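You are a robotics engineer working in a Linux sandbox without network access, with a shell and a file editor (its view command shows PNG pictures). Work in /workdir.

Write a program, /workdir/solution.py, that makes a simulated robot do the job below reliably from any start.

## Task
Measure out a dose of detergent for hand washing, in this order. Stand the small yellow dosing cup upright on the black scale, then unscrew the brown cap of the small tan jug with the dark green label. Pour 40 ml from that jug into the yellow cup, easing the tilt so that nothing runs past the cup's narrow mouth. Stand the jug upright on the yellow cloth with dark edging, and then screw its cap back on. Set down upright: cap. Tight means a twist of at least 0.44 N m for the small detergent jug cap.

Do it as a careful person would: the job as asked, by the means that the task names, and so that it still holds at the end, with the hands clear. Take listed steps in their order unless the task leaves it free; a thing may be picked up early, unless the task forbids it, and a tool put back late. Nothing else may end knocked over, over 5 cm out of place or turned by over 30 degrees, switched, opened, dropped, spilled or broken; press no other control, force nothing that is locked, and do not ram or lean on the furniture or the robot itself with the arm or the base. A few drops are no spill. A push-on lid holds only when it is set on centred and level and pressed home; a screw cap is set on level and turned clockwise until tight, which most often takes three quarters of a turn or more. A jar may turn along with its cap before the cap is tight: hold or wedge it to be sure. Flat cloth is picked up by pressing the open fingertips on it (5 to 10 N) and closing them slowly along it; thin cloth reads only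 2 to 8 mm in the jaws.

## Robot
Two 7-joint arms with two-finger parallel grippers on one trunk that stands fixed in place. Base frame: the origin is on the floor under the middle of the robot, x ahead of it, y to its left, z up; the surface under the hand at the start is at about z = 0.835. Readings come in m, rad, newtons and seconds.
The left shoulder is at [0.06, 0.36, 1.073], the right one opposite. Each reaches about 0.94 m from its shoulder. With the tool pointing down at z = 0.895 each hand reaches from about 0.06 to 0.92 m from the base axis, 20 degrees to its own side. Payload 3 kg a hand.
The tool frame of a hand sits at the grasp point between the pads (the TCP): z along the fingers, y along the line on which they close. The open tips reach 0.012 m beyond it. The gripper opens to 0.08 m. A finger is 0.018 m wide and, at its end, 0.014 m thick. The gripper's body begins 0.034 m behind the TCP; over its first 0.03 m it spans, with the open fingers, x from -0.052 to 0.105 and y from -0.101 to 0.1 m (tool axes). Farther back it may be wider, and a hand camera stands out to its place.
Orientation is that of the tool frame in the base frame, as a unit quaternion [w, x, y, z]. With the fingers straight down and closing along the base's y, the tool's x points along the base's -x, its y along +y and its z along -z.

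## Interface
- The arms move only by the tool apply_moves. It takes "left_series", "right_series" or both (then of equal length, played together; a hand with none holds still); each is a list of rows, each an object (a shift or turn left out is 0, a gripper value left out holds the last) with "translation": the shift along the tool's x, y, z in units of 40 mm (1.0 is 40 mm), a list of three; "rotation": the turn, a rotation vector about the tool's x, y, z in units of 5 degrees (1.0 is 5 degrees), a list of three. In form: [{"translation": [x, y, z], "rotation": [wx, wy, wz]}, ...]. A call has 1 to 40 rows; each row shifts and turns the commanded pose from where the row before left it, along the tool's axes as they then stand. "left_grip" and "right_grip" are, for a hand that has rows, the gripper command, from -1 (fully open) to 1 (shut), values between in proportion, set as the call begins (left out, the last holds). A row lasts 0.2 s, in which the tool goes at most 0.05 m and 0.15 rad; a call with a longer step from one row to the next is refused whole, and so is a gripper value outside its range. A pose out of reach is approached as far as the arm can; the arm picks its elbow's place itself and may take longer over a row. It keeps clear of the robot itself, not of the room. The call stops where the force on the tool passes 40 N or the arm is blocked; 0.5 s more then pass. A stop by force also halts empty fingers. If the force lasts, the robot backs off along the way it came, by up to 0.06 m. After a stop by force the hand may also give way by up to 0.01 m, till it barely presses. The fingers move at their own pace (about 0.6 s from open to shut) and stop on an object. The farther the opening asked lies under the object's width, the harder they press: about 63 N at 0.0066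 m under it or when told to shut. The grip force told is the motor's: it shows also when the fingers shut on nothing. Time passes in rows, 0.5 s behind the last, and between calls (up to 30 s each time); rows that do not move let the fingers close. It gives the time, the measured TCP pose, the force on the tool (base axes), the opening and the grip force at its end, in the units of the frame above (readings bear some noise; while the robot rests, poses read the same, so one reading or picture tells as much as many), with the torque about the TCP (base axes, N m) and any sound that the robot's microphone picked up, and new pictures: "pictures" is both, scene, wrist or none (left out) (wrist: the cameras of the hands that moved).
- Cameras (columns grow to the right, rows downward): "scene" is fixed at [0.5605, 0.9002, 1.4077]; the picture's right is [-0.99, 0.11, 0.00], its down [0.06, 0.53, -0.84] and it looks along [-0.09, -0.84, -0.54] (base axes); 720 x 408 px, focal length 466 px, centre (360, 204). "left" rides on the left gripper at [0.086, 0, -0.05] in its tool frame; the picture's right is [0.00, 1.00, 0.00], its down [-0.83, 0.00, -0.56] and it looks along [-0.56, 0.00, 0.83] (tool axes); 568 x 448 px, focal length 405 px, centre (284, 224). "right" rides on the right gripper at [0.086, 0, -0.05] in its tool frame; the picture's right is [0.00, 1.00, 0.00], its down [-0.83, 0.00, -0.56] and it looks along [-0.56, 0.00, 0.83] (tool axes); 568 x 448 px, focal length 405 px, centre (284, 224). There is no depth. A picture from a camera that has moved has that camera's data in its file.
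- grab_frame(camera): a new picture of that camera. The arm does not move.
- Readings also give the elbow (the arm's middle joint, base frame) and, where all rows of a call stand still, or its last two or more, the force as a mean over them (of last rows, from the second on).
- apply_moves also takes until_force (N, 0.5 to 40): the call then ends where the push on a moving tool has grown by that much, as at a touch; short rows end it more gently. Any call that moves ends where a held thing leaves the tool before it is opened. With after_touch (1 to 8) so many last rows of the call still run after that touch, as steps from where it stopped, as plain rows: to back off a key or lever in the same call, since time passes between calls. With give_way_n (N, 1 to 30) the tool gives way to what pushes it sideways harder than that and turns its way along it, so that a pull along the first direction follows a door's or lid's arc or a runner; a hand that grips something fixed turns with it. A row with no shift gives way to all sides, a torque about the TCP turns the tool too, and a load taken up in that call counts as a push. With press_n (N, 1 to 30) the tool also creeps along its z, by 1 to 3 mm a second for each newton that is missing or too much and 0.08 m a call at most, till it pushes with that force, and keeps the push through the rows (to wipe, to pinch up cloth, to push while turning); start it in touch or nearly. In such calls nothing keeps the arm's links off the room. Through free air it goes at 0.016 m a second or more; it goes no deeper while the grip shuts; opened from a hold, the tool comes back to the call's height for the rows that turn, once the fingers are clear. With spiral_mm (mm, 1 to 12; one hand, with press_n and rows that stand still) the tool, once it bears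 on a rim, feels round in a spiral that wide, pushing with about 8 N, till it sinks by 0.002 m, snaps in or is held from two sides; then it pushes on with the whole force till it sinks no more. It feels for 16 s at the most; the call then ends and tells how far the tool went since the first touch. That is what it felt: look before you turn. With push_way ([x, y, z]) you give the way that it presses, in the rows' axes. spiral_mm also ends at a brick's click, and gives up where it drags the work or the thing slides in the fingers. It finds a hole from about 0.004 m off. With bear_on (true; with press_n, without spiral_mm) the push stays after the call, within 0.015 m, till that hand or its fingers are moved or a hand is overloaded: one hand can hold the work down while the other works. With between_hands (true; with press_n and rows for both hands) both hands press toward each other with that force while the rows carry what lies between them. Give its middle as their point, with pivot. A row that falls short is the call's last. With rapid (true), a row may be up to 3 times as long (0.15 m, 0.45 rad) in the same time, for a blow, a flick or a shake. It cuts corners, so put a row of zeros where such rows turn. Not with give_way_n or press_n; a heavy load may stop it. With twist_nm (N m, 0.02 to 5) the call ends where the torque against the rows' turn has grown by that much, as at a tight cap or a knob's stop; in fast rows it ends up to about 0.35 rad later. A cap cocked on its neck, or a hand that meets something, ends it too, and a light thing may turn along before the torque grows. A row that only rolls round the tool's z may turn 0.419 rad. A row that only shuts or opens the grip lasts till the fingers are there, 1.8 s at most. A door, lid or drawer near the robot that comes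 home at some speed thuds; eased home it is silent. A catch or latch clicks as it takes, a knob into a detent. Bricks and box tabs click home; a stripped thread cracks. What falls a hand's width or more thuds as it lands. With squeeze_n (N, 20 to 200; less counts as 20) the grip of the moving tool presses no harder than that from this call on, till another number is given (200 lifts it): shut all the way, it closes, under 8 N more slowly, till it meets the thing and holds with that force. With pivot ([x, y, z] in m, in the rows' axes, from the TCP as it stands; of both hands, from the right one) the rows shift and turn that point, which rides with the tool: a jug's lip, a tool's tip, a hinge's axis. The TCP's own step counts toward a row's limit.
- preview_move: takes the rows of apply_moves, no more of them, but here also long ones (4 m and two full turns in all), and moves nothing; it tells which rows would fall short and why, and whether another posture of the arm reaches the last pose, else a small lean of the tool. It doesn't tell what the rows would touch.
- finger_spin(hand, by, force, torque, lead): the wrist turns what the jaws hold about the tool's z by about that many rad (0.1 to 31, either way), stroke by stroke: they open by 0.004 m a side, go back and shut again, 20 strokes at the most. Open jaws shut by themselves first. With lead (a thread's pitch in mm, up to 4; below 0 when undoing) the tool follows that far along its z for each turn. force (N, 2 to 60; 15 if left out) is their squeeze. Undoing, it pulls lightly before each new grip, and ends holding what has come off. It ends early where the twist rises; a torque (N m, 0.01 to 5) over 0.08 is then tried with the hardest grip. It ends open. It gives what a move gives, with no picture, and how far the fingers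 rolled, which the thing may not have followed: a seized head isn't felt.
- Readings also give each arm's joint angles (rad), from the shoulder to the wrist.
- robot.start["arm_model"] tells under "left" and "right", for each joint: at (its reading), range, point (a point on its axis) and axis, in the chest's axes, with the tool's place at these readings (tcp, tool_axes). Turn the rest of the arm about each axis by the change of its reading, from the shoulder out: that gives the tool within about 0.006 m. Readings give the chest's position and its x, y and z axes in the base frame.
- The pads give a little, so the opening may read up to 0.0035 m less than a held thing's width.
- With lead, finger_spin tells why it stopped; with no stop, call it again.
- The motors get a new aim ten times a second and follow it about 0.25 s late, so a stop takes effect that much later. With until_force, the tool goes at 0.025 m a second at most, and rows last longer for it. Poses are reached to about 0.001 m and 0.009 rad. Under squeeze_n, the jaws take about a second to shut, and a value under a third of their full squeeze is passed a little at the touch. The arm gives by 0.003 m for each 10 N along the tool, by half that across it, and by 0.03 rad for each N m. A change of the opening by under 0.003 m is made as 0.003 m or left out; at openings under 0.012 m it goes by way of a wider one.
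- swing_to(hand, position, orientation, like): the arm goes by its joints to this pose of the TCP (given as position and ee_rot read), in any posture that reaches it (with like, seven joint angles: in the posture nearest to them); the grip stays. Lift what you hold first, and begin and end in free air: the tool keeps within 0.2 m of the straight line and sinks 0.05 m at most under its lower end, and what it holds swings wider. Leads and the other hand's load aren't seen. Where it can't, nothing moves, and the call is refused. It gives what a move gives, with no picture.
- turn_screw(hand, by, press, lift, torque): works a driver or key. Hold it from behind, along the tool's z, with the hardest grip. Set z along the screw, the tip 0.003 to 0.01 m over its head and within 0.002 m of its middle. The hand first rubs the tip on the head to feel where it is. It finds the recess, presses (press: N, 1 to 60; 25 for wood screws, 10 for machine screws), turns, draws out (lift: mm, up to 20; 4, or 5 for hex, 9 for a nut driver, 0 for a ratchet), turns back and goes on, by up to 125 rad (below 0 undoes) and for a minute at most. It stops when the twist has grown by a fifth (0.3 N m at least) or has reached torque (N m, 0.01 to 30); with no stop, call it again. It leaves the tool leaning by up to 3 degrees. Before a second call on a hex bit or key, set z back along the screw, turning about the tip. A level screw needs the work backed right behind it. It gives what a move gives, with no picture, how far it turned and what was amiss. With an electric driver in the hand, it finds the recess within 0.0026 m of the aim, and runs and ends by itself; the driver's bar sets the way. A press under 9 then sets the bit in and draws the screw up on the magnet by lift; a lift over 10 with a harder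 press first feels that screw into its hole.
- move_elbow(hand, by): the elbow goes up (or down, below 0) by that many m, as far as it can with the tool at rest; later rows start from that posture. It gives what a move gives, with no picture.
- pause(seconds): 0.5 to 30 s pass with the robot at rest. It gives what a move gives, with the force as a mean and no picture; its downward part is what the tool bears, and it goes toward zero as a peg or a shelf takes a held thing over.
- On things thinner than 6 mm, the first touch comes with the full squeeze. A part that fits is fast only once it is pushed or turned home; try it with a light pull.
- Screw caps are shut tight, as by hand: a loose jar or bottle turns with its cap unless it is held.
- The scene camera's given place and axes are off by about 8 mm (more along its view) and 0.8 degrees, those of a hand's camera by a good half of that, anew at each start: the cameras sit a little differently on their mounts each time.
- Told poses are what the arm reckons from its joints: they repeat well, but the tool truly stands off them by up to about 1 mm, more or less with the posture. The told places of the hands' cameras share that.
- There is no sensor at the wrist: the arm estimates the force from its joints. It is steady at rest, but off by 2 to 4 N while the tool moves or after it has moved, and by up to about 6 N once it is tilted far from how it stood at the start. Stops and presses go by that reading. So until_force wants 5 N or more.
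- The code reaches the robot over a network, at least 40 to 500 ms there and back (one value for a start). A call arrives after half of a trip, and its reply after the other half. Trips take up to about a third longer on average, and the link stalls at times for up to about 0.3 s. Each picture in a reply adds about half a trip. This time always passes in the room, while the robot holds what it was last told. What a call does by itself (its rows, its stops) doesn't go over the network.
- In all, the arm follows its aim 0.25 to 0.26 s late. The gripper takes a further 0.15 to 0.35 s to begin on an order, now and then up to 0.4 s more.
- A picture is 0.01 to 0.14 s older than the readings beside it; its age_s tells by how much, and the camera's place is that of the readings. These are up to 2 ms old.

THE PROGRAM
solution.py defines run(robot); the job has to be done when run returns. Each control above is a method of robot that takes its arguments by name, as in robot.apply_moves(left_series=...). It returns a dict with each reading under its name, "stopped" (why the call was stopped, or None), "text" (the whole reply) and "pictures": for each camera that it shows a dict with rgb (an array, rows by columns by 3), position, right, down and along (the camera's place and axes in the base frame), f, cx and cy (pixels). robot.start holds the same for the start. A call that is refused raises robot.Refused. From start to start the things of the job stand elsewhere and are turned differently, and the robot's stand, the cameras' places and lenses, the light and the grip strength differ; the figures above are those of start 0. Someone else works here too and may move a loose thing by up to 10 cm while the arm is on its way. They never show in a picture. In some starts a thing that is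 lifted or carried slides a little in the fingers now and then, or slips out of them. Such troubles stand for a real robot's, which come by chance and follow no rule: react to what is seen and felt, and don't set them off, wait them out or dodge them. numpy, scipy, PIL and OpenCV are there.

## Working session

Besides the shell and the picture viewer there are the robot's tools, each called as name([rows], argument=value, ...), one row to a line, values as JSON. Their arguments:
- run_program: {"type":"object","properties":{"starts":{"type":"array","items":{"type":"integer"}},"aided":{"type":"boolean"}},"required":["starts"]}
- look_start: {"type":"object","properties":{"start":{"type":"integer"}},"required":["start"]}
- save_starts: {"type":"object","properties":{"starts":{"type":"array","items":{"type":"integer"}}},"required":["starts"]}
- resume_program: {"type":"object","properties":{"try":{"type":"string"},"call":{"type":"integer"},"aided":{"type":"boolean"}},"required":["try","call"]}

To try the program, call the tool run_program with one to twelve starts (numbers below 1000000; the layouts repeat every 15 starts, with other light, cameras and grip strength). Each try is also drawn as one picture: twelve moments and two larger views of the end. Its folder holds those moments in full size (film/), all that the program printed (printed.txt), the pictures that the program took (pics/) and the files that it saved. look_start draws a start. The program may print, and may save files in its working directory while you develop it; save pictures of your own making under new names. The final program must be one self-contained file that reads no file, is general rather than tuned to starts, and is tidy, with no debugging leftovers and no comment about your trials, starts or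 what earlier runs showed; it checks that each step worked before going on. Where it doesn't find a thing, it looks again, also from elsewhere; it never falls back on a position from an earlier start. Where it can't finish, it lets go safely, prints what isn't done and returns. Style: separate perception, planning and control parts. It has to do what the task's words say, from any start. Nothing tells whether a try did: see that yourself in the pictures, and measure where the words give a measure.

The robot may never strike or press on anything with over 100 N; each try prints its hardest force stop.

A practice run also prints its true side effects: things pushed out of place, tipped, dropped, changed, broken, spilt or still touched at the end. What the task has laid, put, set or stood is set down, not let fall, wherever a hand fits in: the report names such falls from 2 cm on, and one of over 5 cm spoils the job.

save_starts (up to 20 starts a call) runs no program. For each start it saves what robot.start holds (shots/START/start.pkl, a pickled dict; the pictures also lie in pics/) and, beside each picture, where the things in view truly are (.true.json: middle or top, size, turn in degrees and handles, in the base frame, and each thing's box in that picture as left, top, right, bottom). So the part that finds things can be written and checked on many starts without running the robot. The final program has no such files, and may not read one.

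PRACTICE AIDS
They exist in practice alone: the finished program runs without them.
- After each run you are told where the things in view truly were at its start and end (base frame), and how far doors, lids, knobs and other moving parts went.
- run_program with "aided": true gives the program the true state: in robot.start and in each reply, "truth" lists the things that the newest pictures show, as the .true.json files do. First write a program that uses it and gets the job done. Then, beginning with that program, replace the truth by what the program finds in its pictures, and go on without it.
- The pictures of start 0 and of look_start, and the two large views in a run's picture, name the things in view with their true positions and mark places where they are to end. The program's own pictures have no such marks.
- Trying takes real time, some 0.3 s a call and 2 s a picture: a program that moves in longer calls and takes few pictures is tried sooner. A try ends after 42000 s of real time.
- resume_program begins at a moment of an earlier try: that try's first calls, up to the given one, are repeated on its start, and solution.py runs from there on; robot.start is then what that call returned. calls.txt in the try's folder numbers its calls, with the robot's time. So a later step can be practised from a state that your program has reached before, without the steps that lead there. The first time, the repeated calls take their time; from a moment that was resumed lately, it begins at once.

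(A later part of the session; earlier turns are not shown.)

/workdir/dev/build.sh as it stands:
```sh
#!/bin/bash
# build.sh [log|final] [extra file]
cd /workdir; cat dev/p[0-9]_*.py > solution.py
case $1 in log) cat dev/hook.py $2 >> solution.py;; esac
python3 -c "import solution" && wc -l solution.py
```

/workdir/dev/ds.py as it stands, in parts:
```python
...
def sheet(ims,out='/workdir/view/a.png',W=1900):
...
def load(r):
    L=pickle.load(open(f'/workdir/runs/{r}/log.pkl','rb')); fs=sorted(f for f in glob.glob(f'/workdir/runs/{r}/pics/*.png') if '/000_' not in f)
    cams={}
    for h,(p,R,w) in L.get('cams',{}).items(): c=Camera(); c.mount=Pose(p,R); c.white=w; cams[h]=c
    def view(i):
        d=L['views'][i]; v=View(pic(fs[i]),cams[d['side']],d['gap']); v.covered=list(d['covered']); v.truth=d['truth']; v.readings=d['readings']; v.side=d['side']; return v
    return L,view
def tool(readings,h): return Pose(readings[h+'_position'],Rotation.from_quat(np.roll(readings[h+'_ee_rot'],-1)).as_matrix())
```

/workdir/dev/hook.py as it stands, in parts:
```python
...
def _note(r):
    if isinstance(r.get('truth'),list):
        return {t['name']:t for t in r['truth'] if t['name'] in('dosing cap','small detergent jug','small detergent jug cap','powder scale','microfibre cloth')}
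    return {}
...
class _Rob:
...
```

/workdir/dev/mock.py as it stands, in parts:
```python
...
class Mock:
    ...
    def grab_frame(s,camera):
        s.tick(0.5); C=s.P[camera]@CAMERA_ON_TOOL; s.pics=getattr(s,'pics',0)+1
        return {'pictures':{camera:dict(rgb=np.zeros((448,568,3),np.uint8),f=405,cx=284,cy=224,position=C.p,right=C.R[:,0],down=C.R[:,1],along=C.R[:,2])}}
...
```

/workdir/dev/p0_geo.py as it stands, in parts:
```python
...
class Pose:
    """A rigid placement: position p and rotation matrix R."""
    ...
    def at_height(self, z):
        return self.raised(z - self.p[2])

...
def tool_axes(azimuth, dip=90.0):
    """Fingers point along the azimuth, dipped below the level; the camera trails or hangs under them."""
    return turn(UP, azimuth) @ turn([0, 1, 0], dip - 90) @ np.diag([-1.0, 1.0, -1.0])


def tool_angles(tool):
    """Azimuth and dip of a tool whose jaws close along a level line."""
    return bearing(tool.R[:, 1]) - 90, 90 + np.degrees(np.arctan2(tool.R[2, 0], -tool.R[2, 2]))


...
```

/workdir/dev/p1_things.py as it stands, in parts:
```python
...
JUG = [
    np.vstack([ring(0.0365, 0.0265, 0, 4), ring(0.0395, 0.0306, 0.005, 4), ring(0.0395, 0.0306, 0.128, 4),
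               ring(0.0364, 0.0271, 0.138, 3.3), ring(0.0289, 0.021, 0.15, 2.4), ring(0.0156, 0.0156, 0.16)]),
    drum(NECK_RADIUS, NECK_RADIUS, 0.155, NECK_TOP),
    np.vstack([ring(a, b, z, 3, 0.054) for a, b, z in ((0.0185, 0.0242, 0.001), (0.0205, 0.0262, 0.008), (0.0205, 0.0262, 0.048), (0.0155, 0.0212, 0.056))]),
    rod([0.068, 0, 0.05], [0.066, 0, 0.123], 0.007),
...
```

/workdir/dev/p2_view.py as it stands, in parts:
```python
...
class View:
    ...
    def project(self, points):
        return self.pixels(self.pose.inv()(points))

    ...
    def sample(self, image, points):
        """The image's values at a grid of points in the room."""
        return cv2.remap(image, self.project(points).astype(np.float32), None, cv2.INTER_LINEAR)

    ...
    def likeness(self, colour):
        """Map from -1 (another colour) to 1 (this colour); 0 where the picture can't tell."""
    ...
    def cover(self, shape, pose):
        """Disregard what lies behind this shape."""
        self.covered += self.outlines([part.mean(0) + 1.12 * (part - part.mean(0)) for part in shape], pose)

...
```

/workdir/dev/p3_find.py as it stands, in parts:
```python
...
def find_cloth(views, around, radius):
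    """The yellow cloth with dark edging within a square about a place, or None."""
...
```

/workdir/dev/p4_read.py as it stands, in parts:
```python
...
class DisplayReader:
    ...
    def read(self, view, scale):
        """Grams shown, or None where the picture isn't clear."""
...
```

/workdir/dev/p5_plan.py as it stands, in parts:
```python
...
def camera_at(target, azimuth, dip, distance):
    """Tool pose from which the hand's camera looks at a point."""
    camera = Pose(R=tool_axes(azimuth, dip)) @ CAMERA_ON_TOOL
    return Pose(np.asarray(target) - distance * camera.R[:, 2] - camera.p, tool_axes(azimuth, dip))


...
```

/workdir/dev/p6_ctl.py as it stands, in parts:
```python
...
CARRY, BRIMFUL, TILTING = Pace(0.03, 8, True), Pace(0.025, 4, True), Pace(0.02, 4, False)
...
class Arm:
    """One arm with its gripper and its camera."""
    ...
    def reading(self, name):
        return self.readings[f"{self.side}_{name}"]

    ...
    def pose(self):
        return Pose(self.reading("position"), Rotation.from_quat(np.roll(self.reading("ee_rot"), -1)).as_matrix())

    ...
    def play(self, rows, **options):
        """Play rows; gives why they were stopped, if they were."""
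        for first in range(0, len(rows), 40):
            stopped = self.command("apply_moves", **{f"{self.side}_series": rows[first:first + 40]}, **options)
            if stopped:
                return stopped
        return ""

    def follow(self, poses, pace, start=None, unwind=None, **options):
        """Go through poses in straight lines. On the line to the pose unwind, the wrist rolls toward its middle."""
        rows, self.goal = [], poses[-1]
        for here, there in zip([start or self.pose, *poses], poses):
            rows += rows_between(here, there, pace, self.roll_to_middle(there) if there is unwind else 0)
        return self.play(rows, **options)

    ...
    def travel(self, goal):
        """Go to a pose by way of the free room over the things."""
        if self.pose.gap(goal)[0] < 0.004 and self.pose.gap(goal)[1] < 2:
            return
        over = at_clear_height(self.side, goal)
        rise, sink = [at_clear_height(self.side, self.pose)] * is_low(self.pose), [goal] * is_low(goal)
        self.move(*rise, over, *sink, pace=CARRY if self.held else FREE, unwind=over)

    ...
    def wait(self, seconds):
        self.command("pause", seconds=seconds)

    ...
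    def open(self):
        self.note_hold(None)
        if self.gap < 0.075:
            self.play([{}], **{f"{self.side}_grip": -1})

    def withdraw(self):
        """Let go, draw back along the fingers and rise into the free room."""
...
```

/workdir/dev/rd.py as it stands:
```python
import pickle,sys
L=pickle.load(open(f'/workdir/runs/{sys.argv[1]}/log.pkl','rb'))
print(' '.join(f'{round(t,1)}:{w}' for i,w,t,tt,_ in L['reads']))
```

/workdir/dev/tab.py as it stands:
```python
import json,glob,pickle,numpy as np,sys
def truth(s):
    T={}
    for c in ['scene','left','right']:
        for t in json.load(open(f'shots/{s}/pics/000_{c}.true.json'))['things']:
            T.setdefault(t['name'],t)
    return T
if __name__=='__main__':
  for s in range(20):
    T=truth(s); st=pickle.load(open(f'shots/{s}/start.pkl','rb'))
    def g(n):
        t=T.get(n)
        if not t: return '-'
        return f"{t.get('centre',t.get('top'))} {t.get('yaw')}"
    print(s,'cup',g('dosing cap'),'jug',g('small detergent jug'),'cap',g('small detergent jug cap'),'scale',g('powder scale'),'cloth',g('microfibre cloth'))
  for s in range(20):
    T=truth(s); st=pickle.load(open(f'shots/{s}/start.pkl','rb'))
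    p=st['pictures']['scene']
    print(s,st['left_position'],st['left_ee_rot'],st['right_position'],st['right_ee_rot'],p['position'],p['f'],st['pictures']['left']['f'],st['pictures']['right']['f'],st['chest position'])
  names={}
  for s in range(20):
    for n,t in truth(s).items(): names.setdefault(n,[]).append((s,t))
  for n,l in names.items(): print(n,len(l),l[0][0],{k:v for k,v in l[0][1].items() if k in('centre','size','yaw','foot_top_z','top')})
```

View /workdir/runs/022_start24/film.png

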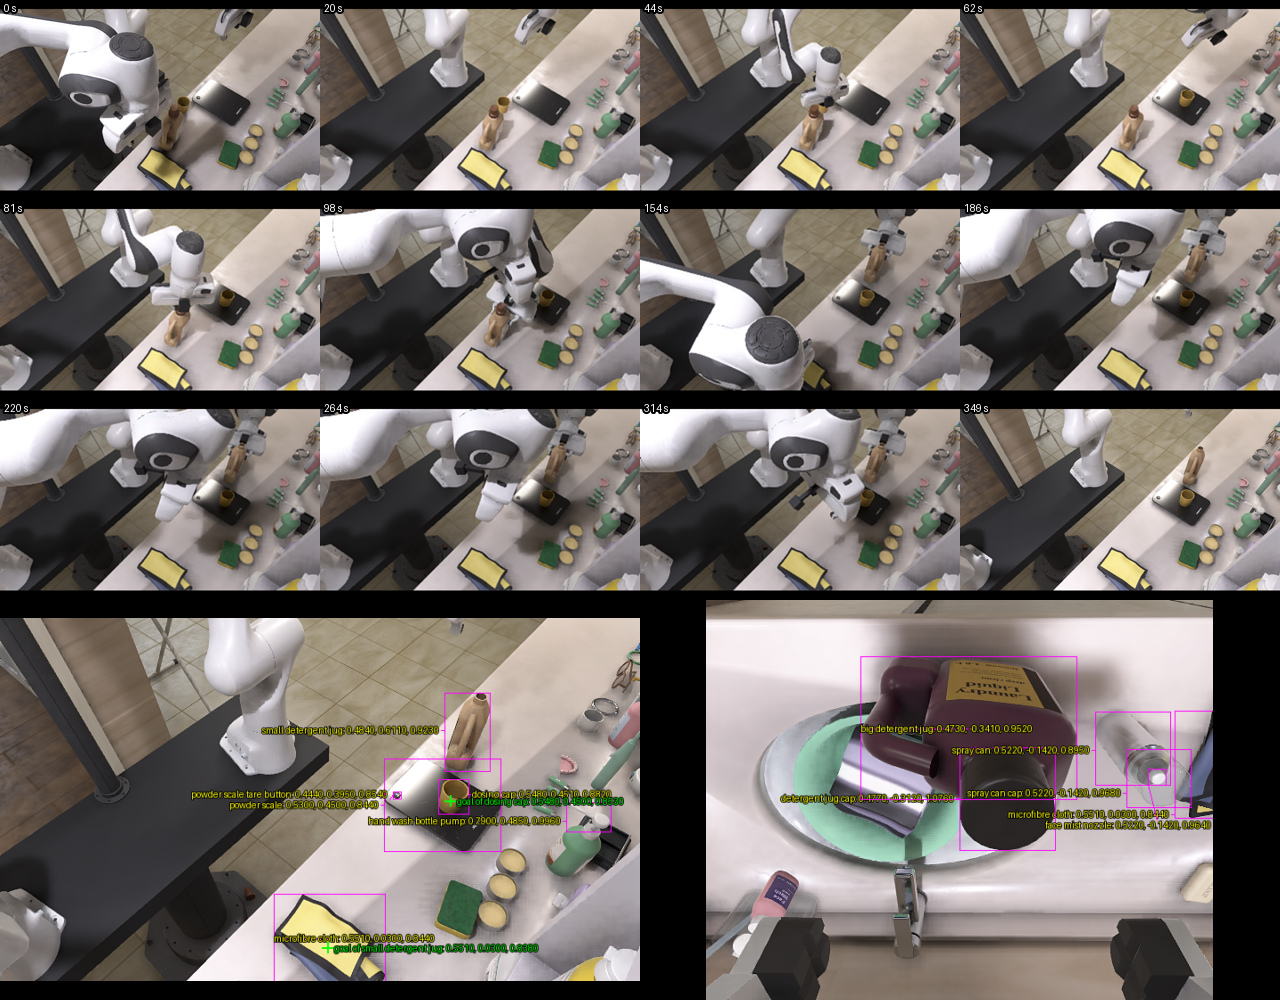

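```bash
cd /workdir/dev; cat lg.py; python3 lg.py 022_start24 62 70 | cut -c1-230; python3 lg.py 022_start27 222 246 | cut -c1-230
```

```text
# lg.py run_dir [from] [to] : calls of a try
import pickle,sys,numpy as np
L=pickle.load(open(f'/workdir/runs/{sys.argv[1]}/log.pkl','rb')); a=int(sys.argv[2]) if len(sys.argv)>2 else 0; b=int(sys.argv[3]) if len(sys.argv)>3 else 9999
for n,name,args,r in L['calls']:
    if not a<=n<=b: continue
    h='left' if 'left_series' in args or args.get('hand')=='left' or args.get('camera')=='left' else 'right'
    if name=='grab_frame': print(n,'pic',h,[i for i,v in enumerate(L['views']) if v['call']==n]); continue
    if name=='preview_move': print(n,name,{k:v for k,v in r.items() if 'short' in k}); continue
    print(n,name[:5],{k.replace('left_','L').replace('right_','R').replace('series',''):v for k,v in args.items()},'t',r.get('t'),r.get(h+'_position'),'F',r.get(h+'_contact_force'),'gap',r.get(h+'_finger_gap'),str(r.get('stopped') or '')[:70],r.get('heard',''))
62 apply {'R': 7, 'until_force': 12} t 134.0 [0.4792, 0.2005, 1.0646] F [-1.9, 2.9, -3.8] gap 0.0298  
63 apply {'R': 40} t 142.7 [0.5742, -0.053, 1.1084] F [1.0, 2.9, -4.7] gap 0.0298  
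64 apply {'R': 12} t 145.8 [0.5902, -0.0976, 1.1082] F [0.3, 4.1, -1.2] gap 0.0298  
65 apply {'L': 38} t 154.1 [0.4742, 0.6466, 0.9563] F [3.4, 0.9, -1.5] gap 0.0608  
66 apply {'R': 29} t 159.6 [0.5507, 0.1697, 0.9755] F [-0.2, 2.0, -1.1] gap 0.0 stopped in row 24 (right hand): the held thing left the tool; the comm thud, thud
67 apply {'R': 1, 'Rgrip': -1} t 161.2 [0.5508, 0.1698, 0.9754] F [-0.2, 2.1, -1.2] gap 0.08  thud
68 apply {'R': 8} t 163.4 [0.5506, 0.1695, 1.1065] F [1.2, 1.5, -2.8] gap 0.08  
69 apply {'R': 9} t 165.9 [0.5218, 0.0606, 1.1552] F [1.8, 2.7, -2.1] gap 0.08  
70 pic right [19]
222 apply {'R': 10} t 271.7 [0.5497, 0.1686, 0.9765] F [-2.4, -2.2, -0.8] gap 0.0797  
223 pic right [94]
224 apply {'R': 4} t 273.3 [0.5514, 0.1687, 0.9065] F [-2.0, -0.6, -0.9] gap 0.0797  
225 pic right [95]
226 apply {'R': 1} t 274.3 [0.5527, 0.1685, 0.9038] F [-1.8, -0.4, -1.2] gap 0.0797  
227 apply {'R': 10, 'until_force': 8} t 276.9 [0.5527, 0.1692, 0.8664] F [-0.9, -2.4, -0.4] gap 0.0797  
228 apply {'R': 1, 'Rgrip': 1, 'squeeze_n': 200} t 278.5 [0.5523, 0.1689, 0.8668] F [-0.7, -2.8, -0.3] gap 0.0294  
229 apply {'R': 27} t 281.1 [0.5527, 0.1684, 1.0599] F [-0.6, -1.8, -0.5] gap 0.0 stopped in row 10 (right hand): the held thing left the tool; the comm thud
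230 apply {'R': 1, 'Rgrip': -1} t 282.5 [0.5529, 0.1688, 1.0599] F [-0.7, -1.9, -0.4] gap 0.0799  
231 apply {'R': 5} t 284.1 [0.5532, 0.1685, 1.1303] F [-0.4, -0.2, -1.4] gap 0.0799  
232 apply {'R': 6} t 285.9 [0.5018, -0.0643, 1.1551] F [-0.9, -1.8, 0.0] gap 0.0799  
233 pic right [96]
234 apply {'R': 7} t 288.1 [0.4985, 0.0296, 1.1751] F [-0.4, -1.9, 0.9] gap 0.0799  
235 pic right [97]
236 apply {'R': 7} t 290.3 [0.4288, 0.0931, 1.1553] F [-1.3, -2.4, -1.4] gap 0.0799  
237 pic right [98]
238 apply {'R': 13} t 293.7 [0.524, 0.0589, 1.155] F [-1.7, -0.9, -1.3] gap 0.0799  
239 pic right [99]
240 apply {'R': 7} t 295.9 [0.4828, 0.1119, 1.1758] F [-1.2, -1.1, -0.5] gap 0.0799  
241 pic right [100]
242 apply {'R': 7} t 298.1 [0.451, 0.2159, 1.1553] F [1.8, -1.6, 0.4] gap 0.0799  
243 pic right [101]
244 apply {'R': 8} t 302.0 [0.36, 0.3335, 0.9914] F [1.0, -1.4, 1.1] gap 0.0799  
245 apply {'R': 8} t 303.5 [0.3405, 0.3449, 1.0534] F [1.3, -1.5, 1.2] gap 0.0799  
246 apply {'R': 16} t 307.4 [0.5013, -0.0645, 1.1548] F [-2.6, -0.8, 1.3] gap 0.0799  
```

```bash
cd /workdir/dev; cat > x1.py <<'E'


def run(robot):
    R=_Rob(robot); a=Arm(R,'right')
    def show(tag):
        r=robot.grab_frame(camera='scene'); t=_note(r).get('small detergent jug cap'); print(tag,r.get('t'),t and (t['centre'],t['tilt']))
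    print(a.pose.p,a.gap)
    over=Pose([0.5507,0.1697,1.108],a.pose.R)
    a.follow([over,over.at_height(0.885)],CARRY); print(a.pose.p,a.gap)
    for i in range(4): show(i)
    a.open()
    for spot in (((0.3,0.1,0.0),0,60,1.2),((0.75,0.1,0.84),0,110,0.4)):
        try: a.travel(camera_at(*spot))
        except Trouble as e: print(e)
        r=robot.grab_frame(camera='right'); t=_note(r).get('small detergent jug cap'); print(t and (t['centre'],t['tilt']))
E
./build.sh log dev/x1.py; python3 - <<'E'
exec(open('/workdir/dev/ds.py').read())
for r in ('022_start20','022_start21','022_start22','022_start23'):
    L,view=load(r)
    for e in L['events']:
        if e[0]=='cloth': print(r,'cloth',e[2],e[4] and e[4][0].round(3), e[4] and round(cv2.contourArea(e[4][1]),4))
        if e[0]=='confirm' and e[1]=='OPEN_JUG_LOOK' and 'jug_onto_cloth' in e[5]: print('   jug',e[2],e[4] and (e[4][0].round(3),round(Pose(*e[4]).lean,1),round(Pose(*e[4]).yaw)))
E
```

```text
1717 solution.py
022_start20 cloth [0, 1, 2, 3, 4, 5, 6, 7, 8] [0.532 0.041 0.844] 0.0138
022_start20 cloth [96, 97, 98] [0.531 0.043 0.844] 0.0128
   jug [101, 102] (array([0.537, 0.03 , 0.848]), np.float64(0.5), -69)
022_start20 cloth [103, 104, 105] [0.528 0.044 0.844] 0.0124
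   jug [106, 107] (array([0.53 , 0.036, 0.853]), np.float64(0.7), -71)
022_start20 cloth [108, 109, 110] [0.528 0.044 0.844] 0.0122
   jug [111, 112] (array([0.534, 0.028, 0.85 ]), np.float64(0.3), -70)
022_start20 cloth [113, 114, 115] [0.528 0.044 0.844] 0.0122
   jug [116, 117] (array([0.533, 0.028, 0.849]), np.float64(0.4), -70)
022_start20 cloth [118, 119, 120] [0.528 0.044 0.844] 0.0122
   jug [121, 122] (array([0.534, 0.029, 0.849]), np.float64(0.4), -70)
022_start21 cloth [0, 1, 2, 3, 4, 5, 6, 7, 8] [ 0.531 -0.008  0.844] 0.0129
022_start21 cloth [95, 96, 97] [ 0.53  -0.006  0.844] 0.0126
   jug [100, 101] (array([ 0.532, -0.021,  0.848]), np.float64(0.5), -69)
022_start21 cloth [102, 103, 104] [ 0.523 -0.006  0.844] 0.0124
   jug [105, 106] (array([ 0.528, -0.021,  0.848]), np.float64(0.6), -70)
022_start21 cloth [107, 108, 109] [ 0.507 -0.009  0.844] 0.0089
   jug [110, 111] (array([ 0.512, -0.025,  0.848]), np.float64(2.6), -70)
022_start22 cloth [0, 1, 2, 3, 4, 5, 6, 7, 8] [0.541 0.046 0.844] 0.0151
022_start22 cloth [87, 88, 89] [0.533 0.046 0.844] 0.0129
   jug [92, 93] (array([0.537, 0.03 , 0.848]), np.float64(0.4), -69)
022_start23 cloth [0, 1, 2, 3, 4, 5, 6, 7, 8] [0.591 0.044 0.844] 0.015
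022_start23 cloth [85, 86, 87] [0.581 0.045 0.844] 0.0128
   jug [90, 91] (array([0.585, 0.029, 0.848]), np.float64(0.8), -70)
```

resume_program(try="022_start24", call=65, aided=true)

```text
start 24: the program ran to its end; ended at 178 s after 11 calls; force stops 0; side effects: small detergent/cap tipped; small detergent is still touched; picture: runs/023_start24/film.png
truly, at the start (base frame, m): dosing cap middle [0.421, 0.31, 0.864], turned -49.0 degrees; powder scale pan top [0.548, 0.45, 0.853], turned -90.0 degrees; small detergent jug middle [0.471, 0.158, 0.923], turned -78.0 degrees; microfibre cloth middle [0.551, 0.03, 0.844], its own corners [[0.499, -0.021, 0.838], [0.665, 0.006, 0.841], [0.605, 0.101, 0.839], [0.441, 0.08, 0.838]], 45% lying open; small detergent jug cap middle [0.467, 0.176, 1.019], turned -78.0 degrees; spray can cap middle [0.522, -0.142, 0.968], turned 70.0 degrees; face mist nozzle middle [0.522, -0.142, 0.964], slid to -0.0 (shut 0.0, open 0.004); spray can middle [0.522, -0.142, 0.895], turned 70.0 degrees; powder scale tare button middle [0.444, 0.395, 0.854], slid to -0.0 (shut 0.0, open 0.002); powder scale middle [0.53, 0.45, 0.844], turned -90.0 degrees; cleansing oil bottle middle [0.815, 0.038, 1.261], turned -95.0 degrees; hand wash bottle pump middle [0.79, 0.485, 0.996], slid to -0.0 (shut 0.0, open 0.013); mirror cabinet cleansing oil bottle lid middle [0.814, 0.038, 1.331], turned to -0.0 degrees (shut 0.0, open 150.0); wax tin middle [0.72, 0.41, 0.848], turned -90.0 degrees; penlight battery middle [0.718, 0.587, 0.842], turned 9.0 degrees; penlight battery middle [0.71, 0.62, 0.842], turned 4.0 degrees
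truly, at the end (base frame, m): dosing cap middle [0.548, 0.451, 0.882], turned -49.0 degrees; powder scale pan top [0.548, 0.45, 0.853], turned -90.0 degrees; small detergent jug middle [0.484, 0.611, 0.941], turned -74.0 degrees; microfibre cloth middle [0.551, 0.03, 0.844], its own corners [[0.499, -0.021, 0.838], [0.665, 0.006, 0.841], [0.605, 0.101, 0.839], [0.441, 0.08, 0.838]], 45% lying open; powder scale middle [0.53, 0.45, 0.844], turned -90.0 degrees; cleansing oil bottle middle [0.815, 0.038, 1.261], turned -95.0 degrees; penlight battery middle [0.71, 0.62, 0.842], turned 4.0 degrees; penlight battery middle [0.71, 0.684, 0.842], turned -6.0 degrees; penlight battery middle [0.718, 0.653, 0.842], turned -1.0 degrees; powder scale tare button middle [0.444, 0.395, 0.854], slid to -0.0 (shut 0.0, open 0.002); penlight battery middle [0.718, 0.587, 0.842], turned 9.0 degrees; dental retainer middle [0.708, 0.753, 0.84], turned -70.0 degrees; mirror cabinet cleansing oil bottle lid middle [0.814, 0.038, 1.331], turned to -0.0 degrees (shut 0.0, open 150.0); small detergent jug cap middle [0.505, 0.134, 0.852], turned 170.0 degrees; spray bottle middle [0.82, 0.17, 0.97], turned 110.0 degrees; electric toothbrush middle [0.78, 0.74, 0.947], turned -90.0 degrees
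truly, parts that move: face mist nozzle slides from 0 (shut) to 4 (open) mm: -0 at the start, -0 to -0 on the way, -0 at the end; powder scale tare button slides from 0 (shut) to 2 (open) mm: -0 at the start, -0 to -0 on the way, -0 at the end; hand wash bottle pump slides from 0 (shut) to 13 (open) mm: -0 at the start, -0 to -0 on the way, -0 at the end; mirror cabinet cleansing oil bottle lid turns from 0 (shut) to 150 (open) degrees: -0 at the start, -0 to -0 on the way, -0 at the end; wax warmer dial turns from 0 (shut) to 120 (open) degrees: 0 at the start, 0 to 0 on the way, 0 at the end
[ 0.5909 -0.0974  1.1078] 0.0298
  call 1 apply_moves 159.3 stopped in row 22 (right hand): the held thing left the tool; the commanded pose is now the measured one {'heard': 'thud'} []
[0.5509 0.1696 0.9477] 0.0
0 None ([0.527, 0.125, 0.858], 116)
1 None ([0.513, 0.133, 0.853], 99)
2 None ([0.501, 0.134, 0.853], 99)
3 None ([0.505, 0.134, 0.852], 97)
the right hand stopped 880 mm and 148 degrees short. 
None
the right hand stopped 117 mm and 33 degrees short. 
([0.505, 0.134, 0.852], 97)
```

```bash
cd /workdir/dev; cat > x1.py <<'E'


def run(robot):
    R=_Rob(robot); a=Arm(R,'right')
    def show(tag):
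        r=robot.grab_frame(camera='scene'); t=_note(r).get('small detergent jug cap'); print(tag,t and (t['centre'],t['tilt']))
    a.play([{}],right_grip=1,squeeze_n=20); a.wait(1); print(a.gap,a.reading('gripper_force'))
    over=Pose([0.55,0.045,1.108],a.pose.R)
    a.follow([over,over.at_height(0.9)],CARRY); print(a.pose.p,a.gap)
    for i in range(3): show(i)
    a.wait(3); show('end')
E
./build.sh log dev/x1.py
```

```text
1713 solution.py
```

resume_program(try="022_start24", call=65, aided=true)

```text
start 24: the program ran to its end; ended at 167 s after 8 calls; force stops 0; side effects: small detergent is still touched; small detergent/cap is still touched; picture: runs/024_start24/film.png
truly, at the start (base frame, m): dosing cap middle [0.421, 0.31, 0.864], turned -49.0 degrees; powder scale pan top [0.548, 0.45, 0.853], turned -90.0 degrees; small detergent jug middle [0.471, 0.158, 0.923], turned -78.0 degrees; microfibre cloth middle [0.551, 0.03, 0.844], its own corners [[0.499, -0.021, 0.838], [0.665, 0.006, 0.841], [0.605, 0.101, 0.839], [0.441, 0.08, 0.838]], 45% lying open; small detergent jug cap middle [0.467, 0.176, 1.019], turned -78.0 degrees; spray can cap middle [0.522, -0.142, 0.968], turned 70.0 degrees; face mist nozzle middle [0.522, -0.142, 0.964], slid to -0.0 (shut 0.0, open 0.004); spray can middle [0.522, -0.142, 0.895], turned 70.0 degrees; powder scale tare button middle [0.444, 0.395, 0.854], slid to -0.0 (shut 0.0, open 0.002); powder scale middle [0.53, 0.45, 0.844], turned -90.0 degrees; cleansing oil bottle middle [0.815, 0.038, 1.261], turned -95.0 degrees; hand wash bottle pump middle [0.79, 0.485, 0.996], slid to -0.0 (shut 0.0, open 0.013); mirror cabinet cleansing oil bottle lid middle [0.814, 0.038, 1.331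], turned to -0.0 degrees (shut 0.0, open 150.0); wax tin middle [0.72, 0.41, 0.848], turned -90.0 degrees; penlight battery middle [0.718, 0.587, 0.842], turned 9.0 degrees; penlight battery middle [0.71, 0.62, 0.842], turned 4.0 degrees
truly, at the end (base frame, m): dosing cap middle [0.548, 0.451, 0.882], turned -49.0 degrees; powder scale pan top [0.548, 0.45, 0.853], turned -90.0 degrees; small detergent jug middle [0.484, 0.611, 0.941], turned -74.0 degrees; microfibre cloth middle [0.551, 0.03, 0.844], its own corners [[0.499, -0.021, 0.838], [0.665, 0.006, 0.841], [0.605, 0.101, 0.839], [0.441, 0.08, 0.838]], 45% lying open; small detergent jug cap middle [0.548, 0.045, 0.89], turned 95.0 degrees; powder scale middle [0.53, 0.45, 0.844], turned -90.0 degrees; sponge middle [0.69, 0.25, 0.851]; penlight battery middle [0.71, 0.62, 0.842], turned 4.0 degrees; penlight battery middle [0.71, 0.684, 0.842], turned -6.0 degrees; penlight battery middle [0.718, 0.653, 0.842], turned -1.0 degrees; powder scale tare button middle [0.444, 0.395, 0.854], slid to -0.0 (shut 0.0, open 0.002); penlight battery middle [0.718, 0.587, 0.842], turned 9.0 degrees; dental retainer middle [0.708, 0.753, 0.84], turned -70.0 degrees; spray bottle middle [0.82, 0.17, 0.97], turned 110.0 degrees; wax tin middle [0.744, 0.28, 0.848], turned -90.0 degrees; electric toothbrush middle [0.78, 0.74, 0.947], turned -90.0 degrees
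truly, parts that move: face mist nozzle slides from 0 (shut) to 4 (open) mm: -0 at the start, -0 to -0 on the way, -0 at the end; powder scale tare button slides from 0 (shut) to 2 (open) mm: -0 at the start, -0 to -0 on the way, -0 at the end; hand wash bottle pump slides from 0 (shut) to 13 (open) mm: -0 at the start, -0 to -0 on the way, -0 at the end; mirror cabinet cleansing oil bottle lid turns from 0 (shut) to 150 (open) degrees: -0 at the start, -0 to -0 on the way, -0 at the end
0.0298 19.5
[0.5483 0.0454 0.9008] 0.0298
0 ([0.548, 0.045, 0.89], 0)
1 ([0.548, 0.045, 0.89], 0)
2 ([0.548, 0.045, 0.89], 0)
end ([0.548, 0.045, 0.89], 0)
```

```bash
cd /workdir/dev; cat v1.py; python3 - <<'E'
exec(open('/workdir/dev/ds.py').read())
L,view=load('022_start20'); ims=[]
cl=Cloth; c=find_cloth([view(i) for i in (96,97,98)],(0.53,0.04),0.2)
for i in (101,102):
    v=view(i)
    e=[e for e in L['events'] if e[1]=='OPEN_JUG_LOOK' and i in e[2]][0]; v.cover(JUG,Pose(*e[4]))
    lk=v.sample(v.likeness('cloth'),c.points[None])[0]; print(i,(lk>0).sum(),(lk<0).sum(),len(lk))
    im=v.rgb.copy(); ims.append(im.copy())
    for p,l in zip(v.project(c.points),lk):
        if l: cv2.circle(im,tuple(int(x) for x in p),1,(0,255,0) if l>0 else (255,0,0),-1)
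    ims.append(im)
    P=v.sample(v.tones,c.points[None])[0]; print(np.percentile(P[lk<0],[10,50,90],axis=0).round(2))
sheet(ims,W=1140)
E
```

```text
# v1.py RUN ids... : pictures with the events' fitted outlines
exec(open('/workdir/dev/ds.py').read())
L,view=load(sys.argv[1]); ims=[]
for i in map(int,sys.argv[2:]):
    v=view(i); items=[]
    for e in L['events']:
        if i in e[2] and e[4] is not None:
            if e[0]=='cloth': items.append(([np.c_[e[4][1][:,0],np.full(len(e[4][1]),CLOTH_Z)]],Pose(),(255,0,255)))
            else: items.append((sum(globals()[e[1]].values(),[]),Pose(*e[4]),(0,255,255)))
    im=draw(v,items,z=1,crop=False).copy(); cv2.putText(im,str(i),(5,20),0,0.7,(255,0,0),2); ims.append(im)
    print(i,v.side,L['views'][i]['step'][-3:],{k[-6:]:(t['centre'],t.get('tilt')) for k,t in v.truth.items() if 'jug' in k})
sheet(ims,W=1720)
101 323 116 1441
[[-0.45 -0.28  8.24]
 [-0.16 -0.12 10.71]
 [ 0.07  1.36 15.79]]
102 119 179 1441
[[-0.45 -0.24  8.92]
 [-0.34 -0.14 15.39]
 [ 0.45  2.38 15.8 ]]
```

View /workdir/view/a.png

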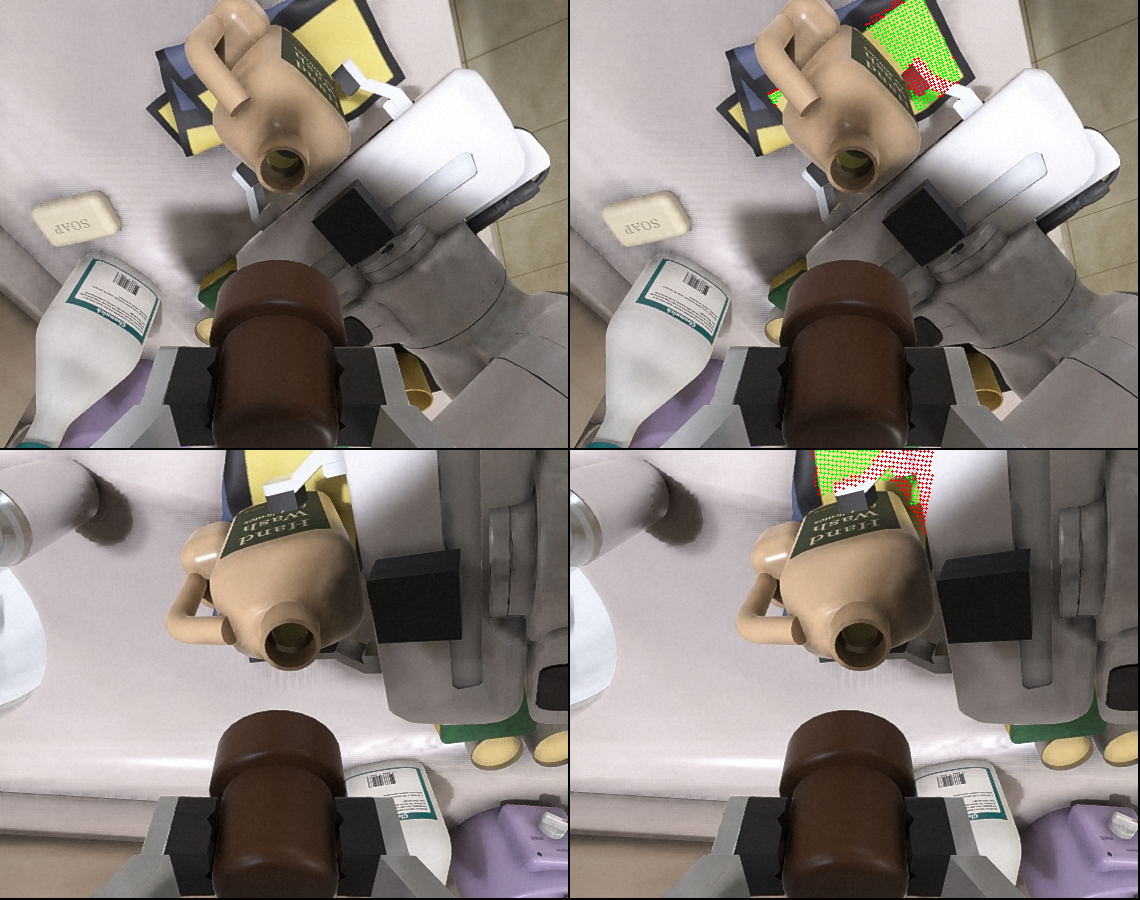

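```bash
cd /workdir/dev; sed -i 's/over=Pose(\[0.55,0.045,1.108\]/over=Pose([0.5507,0.1697,1.108]/; s/at_height(0.9)/at_height(0.885)/' x1.py; ./build.sh log dev/x1.py
```

```text
1713 solution.py
```

resume_program(try="022_start24", call=65, aided=true)

```text
start 24: the program ran to its end; ended at 168 s after 8 calls; force stops 0; side effects: small detergent is still touched; small detergent/cap is still touched; picture: runs/025_start24/film.png
truly, at the start (base frame, m): dosing cap middle [0.421, 0.31, 0.864], turned -49.0 degrees; powder scale pan top [0.548, 0.45, 0.853], turned -90.0 degrees; small detergent jug middle [0.471, 0.158, 0.923], turned -78.0 degrees; microfibre cloth middle [0.551, 0.03, 0.844], its own corners [[0.499, -0.021, 0.838], [0.665, 0.006, 0.841], [0.605, 0.101, 0.839], [0.441, 0.08, 0.838]], 45% lying open; small detergent jug cap middle [0.467, 0.176, 1.019], turned -78.0 degrees; spray can cap middle [0.522, -0.142, 0.968], turned 70.0 degrees; face mist nozzle middle [0.522, -0.142, 0.964], slid to -0.0 (shut 0.0, open 0.004); spray can middle [0.522, -0.142, 0.895], turned 70.0 degrees; powder scale tare button middle [0.444, 0.395, 0.854], slid to -0.0 (shut 0.0, open 0.002); powder scale middle [0.53, 0.45, 0.844], turned -90.0 degrees; cleansing oil bottle middle [0.815, 0.038, 1.261], turned -95.0 degrees; hand wash bottle pump middle [0.79, 0.485, 0.996], slid to -0.0 (shut 0.0, open 0.013); mirror cabinet cleansing oil bottle lid middle [0.814, 0.038, 1.331], turned to -0.0 degrees (shut 0.0, open 150.0); wax tin middle [0.72, 0.41, 0.848], turned -90.0 degrees; penlight battery middle [0.718, 0.587, 0.842], turned 9.0 degrees; penlight battery middle [0.71, 0.62, 0.842], turned 4.0 degrees
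truly, at the end (base frame, m): dosing cap middle [0.548, 0.451, 0.882], turned -49.0 degrees; powder scale pan top [0.548, 0.45, 0.853], turned -90.0 degrees; small detergent jug middle [0.484, 0.611, 0.941], turned -74.0 degrees; microfibre cloth middle [0.551, 0.03, 0.844], its own corners [[0.499, -0.021, 0.838], [0.665, 0.006, 0.841], [0.605, 0.101, 0.839], [0.441, 0.08, 0.838]], 45% lying open; small detergent jug cap middle [0.548, 0.17, 0.874], turned 95.0 degrees; sponge middle [0.69, 0.25, 0.851]; wax tin middle [0.744, 0.28, 0.848], turned -90.0 degrees; powder scale middle [0.53, 0.45, 0.844], turned -90.0 degrees; wax tin middle [0.732, 0.345, 0.848], turned -90.0 degrees; penlight battery middle [0.71, 0.62, 0.842], turned 4.0 degrees; penlight battery middle [0.71, 0.684, 0.842], turned -6.0 degrees; penlight battery middle [0.718, 0.653, 0.842], turned -1.0 degrees; spray bottle middle [0.82, 0.17, 0.97], turned 110.0 degrees; penlight battery middle [0.718, 0.587, 0.842], turned 9.0 degrees; dental retainer middle [0.708, 0.753, 0.84], turned -70.0 degrees; wax tin middle [0.72, 0.41, 0.848], turned -90.0 degrees
truly, parts that move: face mist nozzle slides from 0 (shut) to 4 (open) mm: -0 at the start, -0 to -0 on the way, -0 at the end; powder scale tare button slides from 0 (shut) to 2 (open) mm: -0 at the start, -0 to -0 on the way, -0 at the end; hand wash bottle pump slides from 0 (shut) to 13 (open) mm: -0 at the start, -0 to -0 on the way, -0 at the end; mirror cabinet cleansing oil bottle lid turns from 0 (shut) to 150 (open) degrees: -0 at the start, -0 to -0 on the way, -0 at the end
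0.0298 19.5
[0.5485 0.1701 0.8848] 0.0298
0 ([0.548, 0.17, 0.874], 0)
1 ([0.548, 0.17, 0.874], 0)
2 ([0.548, 0.17, 0.874], 0)
end ([0.548, 0.17, 0.874], 0)
```

```bash
cd /workdir/dev; cat > x1.py <<'E'


def run(robot):
    R=_Rob(robot); a=Arm(R,'right')
    a.withdraw()
    for spot in (((0.2,0.15,0.4),0,80,0.95),((0.62,-0.15,0.84),0,105,0.45),((0.75,0.2,0.84),30,115,0.45)):
        p=camera_at(*spot); print(p.p.round(2))
        if p.p[2]<1.15 or p.p[0]<0.3: p=Pose([0.42,0.05,1.25],tool_axes(20,85))
        try: a.travel(p)
        except Trouble as e: print(e)
        r=robot.grab_frame(camera='right'); t=_note(r).get('small detergent jug cap'); print(t and (t['centre'],t['tilt']))
E
./build.sh log dev/x1.py; for s in 27 23 20; do python3 rd.py 022_start$s | tr '\n' ' ' | sed 's/.*6[0-9]\.[0-9]*:16//' | cut -c1-900; echo; done; python3 - <<'E'
exec(open('/workdir/dev/ds.py').read())
L,view=load('022_start27')
for n,name,args,r in L['calls']:
    if n in(244,): print({k:v for k,v in r.items() if 'elbow' in k or 'position' in k or 'joint' in k},tool_angles(tool(r,'right')))
for e in L['events']:
    if e[0]=='find' and e[1]=='CAP_LOOK': print(e[2],e[4] and (e[4][0].round(3),e[4][1][:,2].round(2)))
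E
python3 v1.py 022_start27 99 100 101
```

```text
1713 solution.py
 70.0:17 70.2:18 70.5:19 70.7:18 71.0:20 71.2:21 71.5:21 71.7:22 72.0:23 72.2:25 72.5:25 72.7:27 73.0:29 73.0:31 73.0:32 73.2:33 73.5:34 73.7:36 73.7:38 73.7:38 74.0:39 74.2:40 74.5:41 74.7:43 74.7:43 75.0:43 75.2:44 75.5:47 75.5:49 75.5:49 75.5:49 75.7:50 75.7:52 75.7:52 75.7:52 76.0:52 76.2:53 76.2:58 70.2:60 70.2:60 0:61 0:61 

 68.4:17 68.6:17 68.9:18 69.1:20 69.4:19 69.6:20 69.9:22 70.1:23 70.4:24 70.6:25 70.9:27 70.9:28 71.1:30 71.1:31 71.4:32 71.6:33 71.9:36 71.9:37 71.9:37 72.1:37 72.4:37 72.6:37 72.9:37 73.1:37 73.4:37 73.6:38 73.9:42 73.9:44 73.9:47 73.9:49 73.4:50 73.4:52 72.9:53 72.4:55 66.4:58 66.4:58 0:59 0:59 

 70.0:16 70.8:16 71.6:16 72.4:16 73.2:16 74.0:16 74.8:16 75.6:16 76.4:16 77.2:16 78.0:17 78.2:17 78.5:18 78.7:19 79.0:19 79.2:20 79.5:22 79.7:23 80.0:24 80.2:25 80.5:26 80.7:29 80.7:30 80.7:30 81.0:31 81.2:34 81.2:35 81.5:36 81.7:39 81.7:41 81.7:41 82.0:41 82.2:43 82.2:45 82.2:45 82.5:45 82.7:48 82.7:53 76.7:57 76.7:57 0:58 0:58 

{'left_position': [0.4779, 0.6488, 0.9679], 'left_joint angles': [-0.885, 0.494, -0.068, 1.866, 0.894, 1.808, -2.555], 'left_elbow': [0.1972, 0.536, 1.312], 'right_position': [0.36, 0.3335, 0.9914], 'right_joint angles': [0.843, 0.976, 0.794, 0.988, -0.962, 1.555, 2.058], 'right_elbow': [0.2119, -0.1009, 1.202], "right joints allow a turn about the tool's z of": [0.0, -5.76], 'chest position': [0.0001, 0.0001, 1.073]} (np.float64(-30.602044516689105), np.float64(69.72456911205796))
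[19, 20, 21] (array([0.55 , 0.169, 0.835]), array([0., 0., 1.]))
[99, 100, 101] (array([0.424, 0.308, 0.852]), array([-0.86,  0.51, -0.05]))
99 right ['seek', 'search', 'look_from'] {}
100 right ['seek', 'search', 'look_from'] {}
101 right ['seek', 'search', 'look_from'] {}
```

resume_program(try="022_start24", call=67, aided=true)

```text
start 24: the program ran to its end; ended at 172 s after 7 calls; force stops 0; side effects: small detergent is still touched; picture: runs/026_start24/film.png
truly, at the start (base frame, m): dosing cap middle [0.421, 0.31, 0.864], turned -49.0 degrees; powder scale pan top [0.548, 0.45, 0.853], turned -90.0 degrees; small detergent jug middle [0.471, 0.158, 0.923], turned -78.0 degrees; microfibre cloth middle [0.551, 0.03, 0.844], its own corners [[0.499, -0.021, 0.838], [0.665, 0.006, 0.841], [0.605, 0.101, 0.839], [0.441, 0.08, 0.838]], 45% lying open; small detergent jug cap middle [0.467, 0.176, 1.019], turned -78.0 degrees; spray can cap middle [0.522, -0.142, 0.968], turned 70.0 degrees; face mist nozzle middle [0.522, -0.142, 0.964], slid to -0.0 (shut 0.0, open 0.004); spray can middle [0.522, -0.142, 0.895], turned 70.0 degrees; powder scale tare button middle [0.444, 0.395, 0.854], slid to -0.0 (shut 0.0, open 0.002); powder scale middle [0.53, 0.45, 0.844], turned -90.0 degrees; cleansing oil bottle middle [0.815, 0.038, 1.261], turned -95.0 degrees; hand wash bottle pump middle [0.79, 0.485, 0.996], slid to -0.0 (shut 0.0, open 0.013); mirror cabinet cleansing oil bottle lid middle [0.814, 0.038, 1.331], turned to -0.0 degrees (shut 0.0, open 150.0); wax tin middle [0.72, 0.41, 0.848], turned -90.0 degrees; penlight battery middle [0.718, 0.587, 0.842], turned 9.0 degrees; penlight battery middle [0.71, 0.62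, 0.842], turned 4.0 degrees
truly, at the end (base frame, m): small detergent jug middle [0.484, 0.612, 0.938], turned -75.0 degrees; microfibre cloth middle [0.551, 0.03, 0.844], its own corners [[0.499, -0.021, 0.838], [0.665, 0.006, 0.841], [0.605, 0.101, 0.839], [0.441, 0.08, 0.838]], 45% lying open; cleansing oil bottle middle [0.815, 0.038, 1.261], turned -95.0 degrees; powder scale middle [0.53, 0.45, 0.844], turned -90.0 degrees; mirror cabinet cleansing oil bottle lid middle [0.814, 0.038, 1.331], turned to -0.0 degrees (shut 0.0, open 150.0); penlight battery middle [0.71, 0.684, 0.842], turned -6.0 degrees; penlight battery middle [0.718, 0.653, 0.842], turned -1.0 degrees; spray can cap middle [0.522, -0.142, 0.968], turned 70.0 degrees; face mist nozzle middle [0.522, -0.142, 0.964], slid to -0.0 (shut 0.0, open 0.004); dental retainer middle [0.708, 0.753, 0.84], turned -70.0 degrees; electric toothbrush middle [0.78, 0.74, 0.947], turned -90.0 degrees; spray can middle [0.522, -0.142, 0.895], turned 70.0 degrees; hand wash bottle pump middle [0.79, 0.485, 0.996], slid to -0.0 (shut 0.0, open 0.013); travel pot middle [0.685, 0.92, 0.855], turned -90.0 degrees; hand wash bottle middle [0.8, 0.485, 0.902], turned -90.0 degrees; spray bottle middle [0.82, 0.17, 0.97], turned 110.0 degrees
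truly, parts that move: face mist nozzle slides from 0 (shut) to 4 (open) mm: -0 at the start, -0 to -0 on the way, -0 at the end; powder scale tare button slides from 0 (shut) to 2 (open) mm: -0 at the start, -0 to -0 on the way, -0 at the end; hand wash bottle pump slides from 0 (shut) to 13 (open) mm: -0 at the start, -0 to -0 on the way, -0 at the end; mirror cabinet cleansing oil bottle lid turns from 0 (shut) to 150 (open) degrees: -0 at the start, -0 to -0 on the way, -0 at the end
[-0.37  0.15  1.05]
None
[ 0.54 -0.15  1.19]
None
[0.74 0.19 1.2 ]
the right hand stopped 242 mm and 20 degrees short. 
None
```

View /workdir/view/a.png

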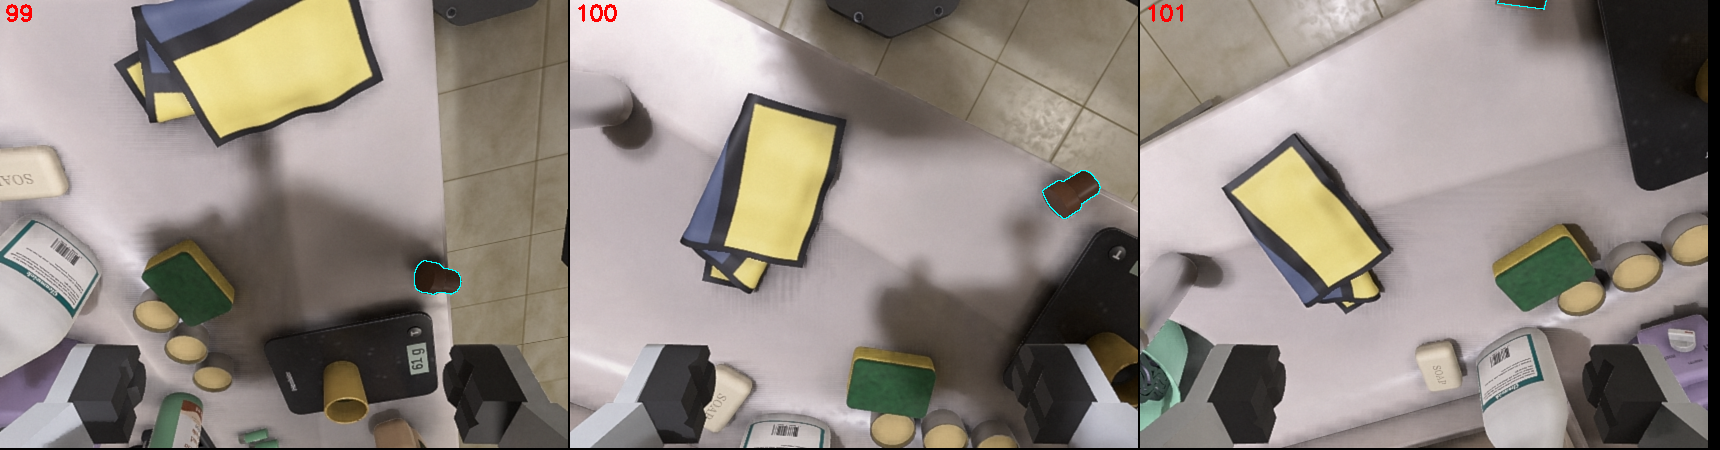

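```bash
cd /workdir/dev; python3 - <<'E'
exec(open('/workdir/dev/ds.py').read())
fs=sorted(glob.glob('/workdir/runs/026_start24/pics/*right.png'))[-3:]
ims=[cv2.imread(f)[...,::-1] for f in fs]
fs=sorted(glob.glob('/workdir/runs/022_start24/film/*.png')); print(fs)
ims+=[cv2.imread(f)[...,::-1] for f in fs[7:8]+fs[11:12]]
sheet(ims,W=1720)
E
```

```text
['/workdir/runs/022_start24/film/00_0s.png', '/workdir/runs/022_start24/film/01_20s.png', '/workdir/runs/022_start24/film/02_44s.png', '/workdir/runs/022_start24/film/03_62s.png', '/workdir/runs/022_start24/film/04_81s.png', '/workdir/runs/022_start24/film/05_98s.png', '/workdir/runs/022_start24/film/06_154s.png', '/workdir/runs/022_start24/film/07_186s.png', '/workdir/runs/022_start24/film/08_220s.png', '/workdir/runs/022_start24/film/09_264s.png', '/workdir/runs/022_start24/film/10_314s.png', '/workdir/runs/022_start24/film/11_349s.png']
```

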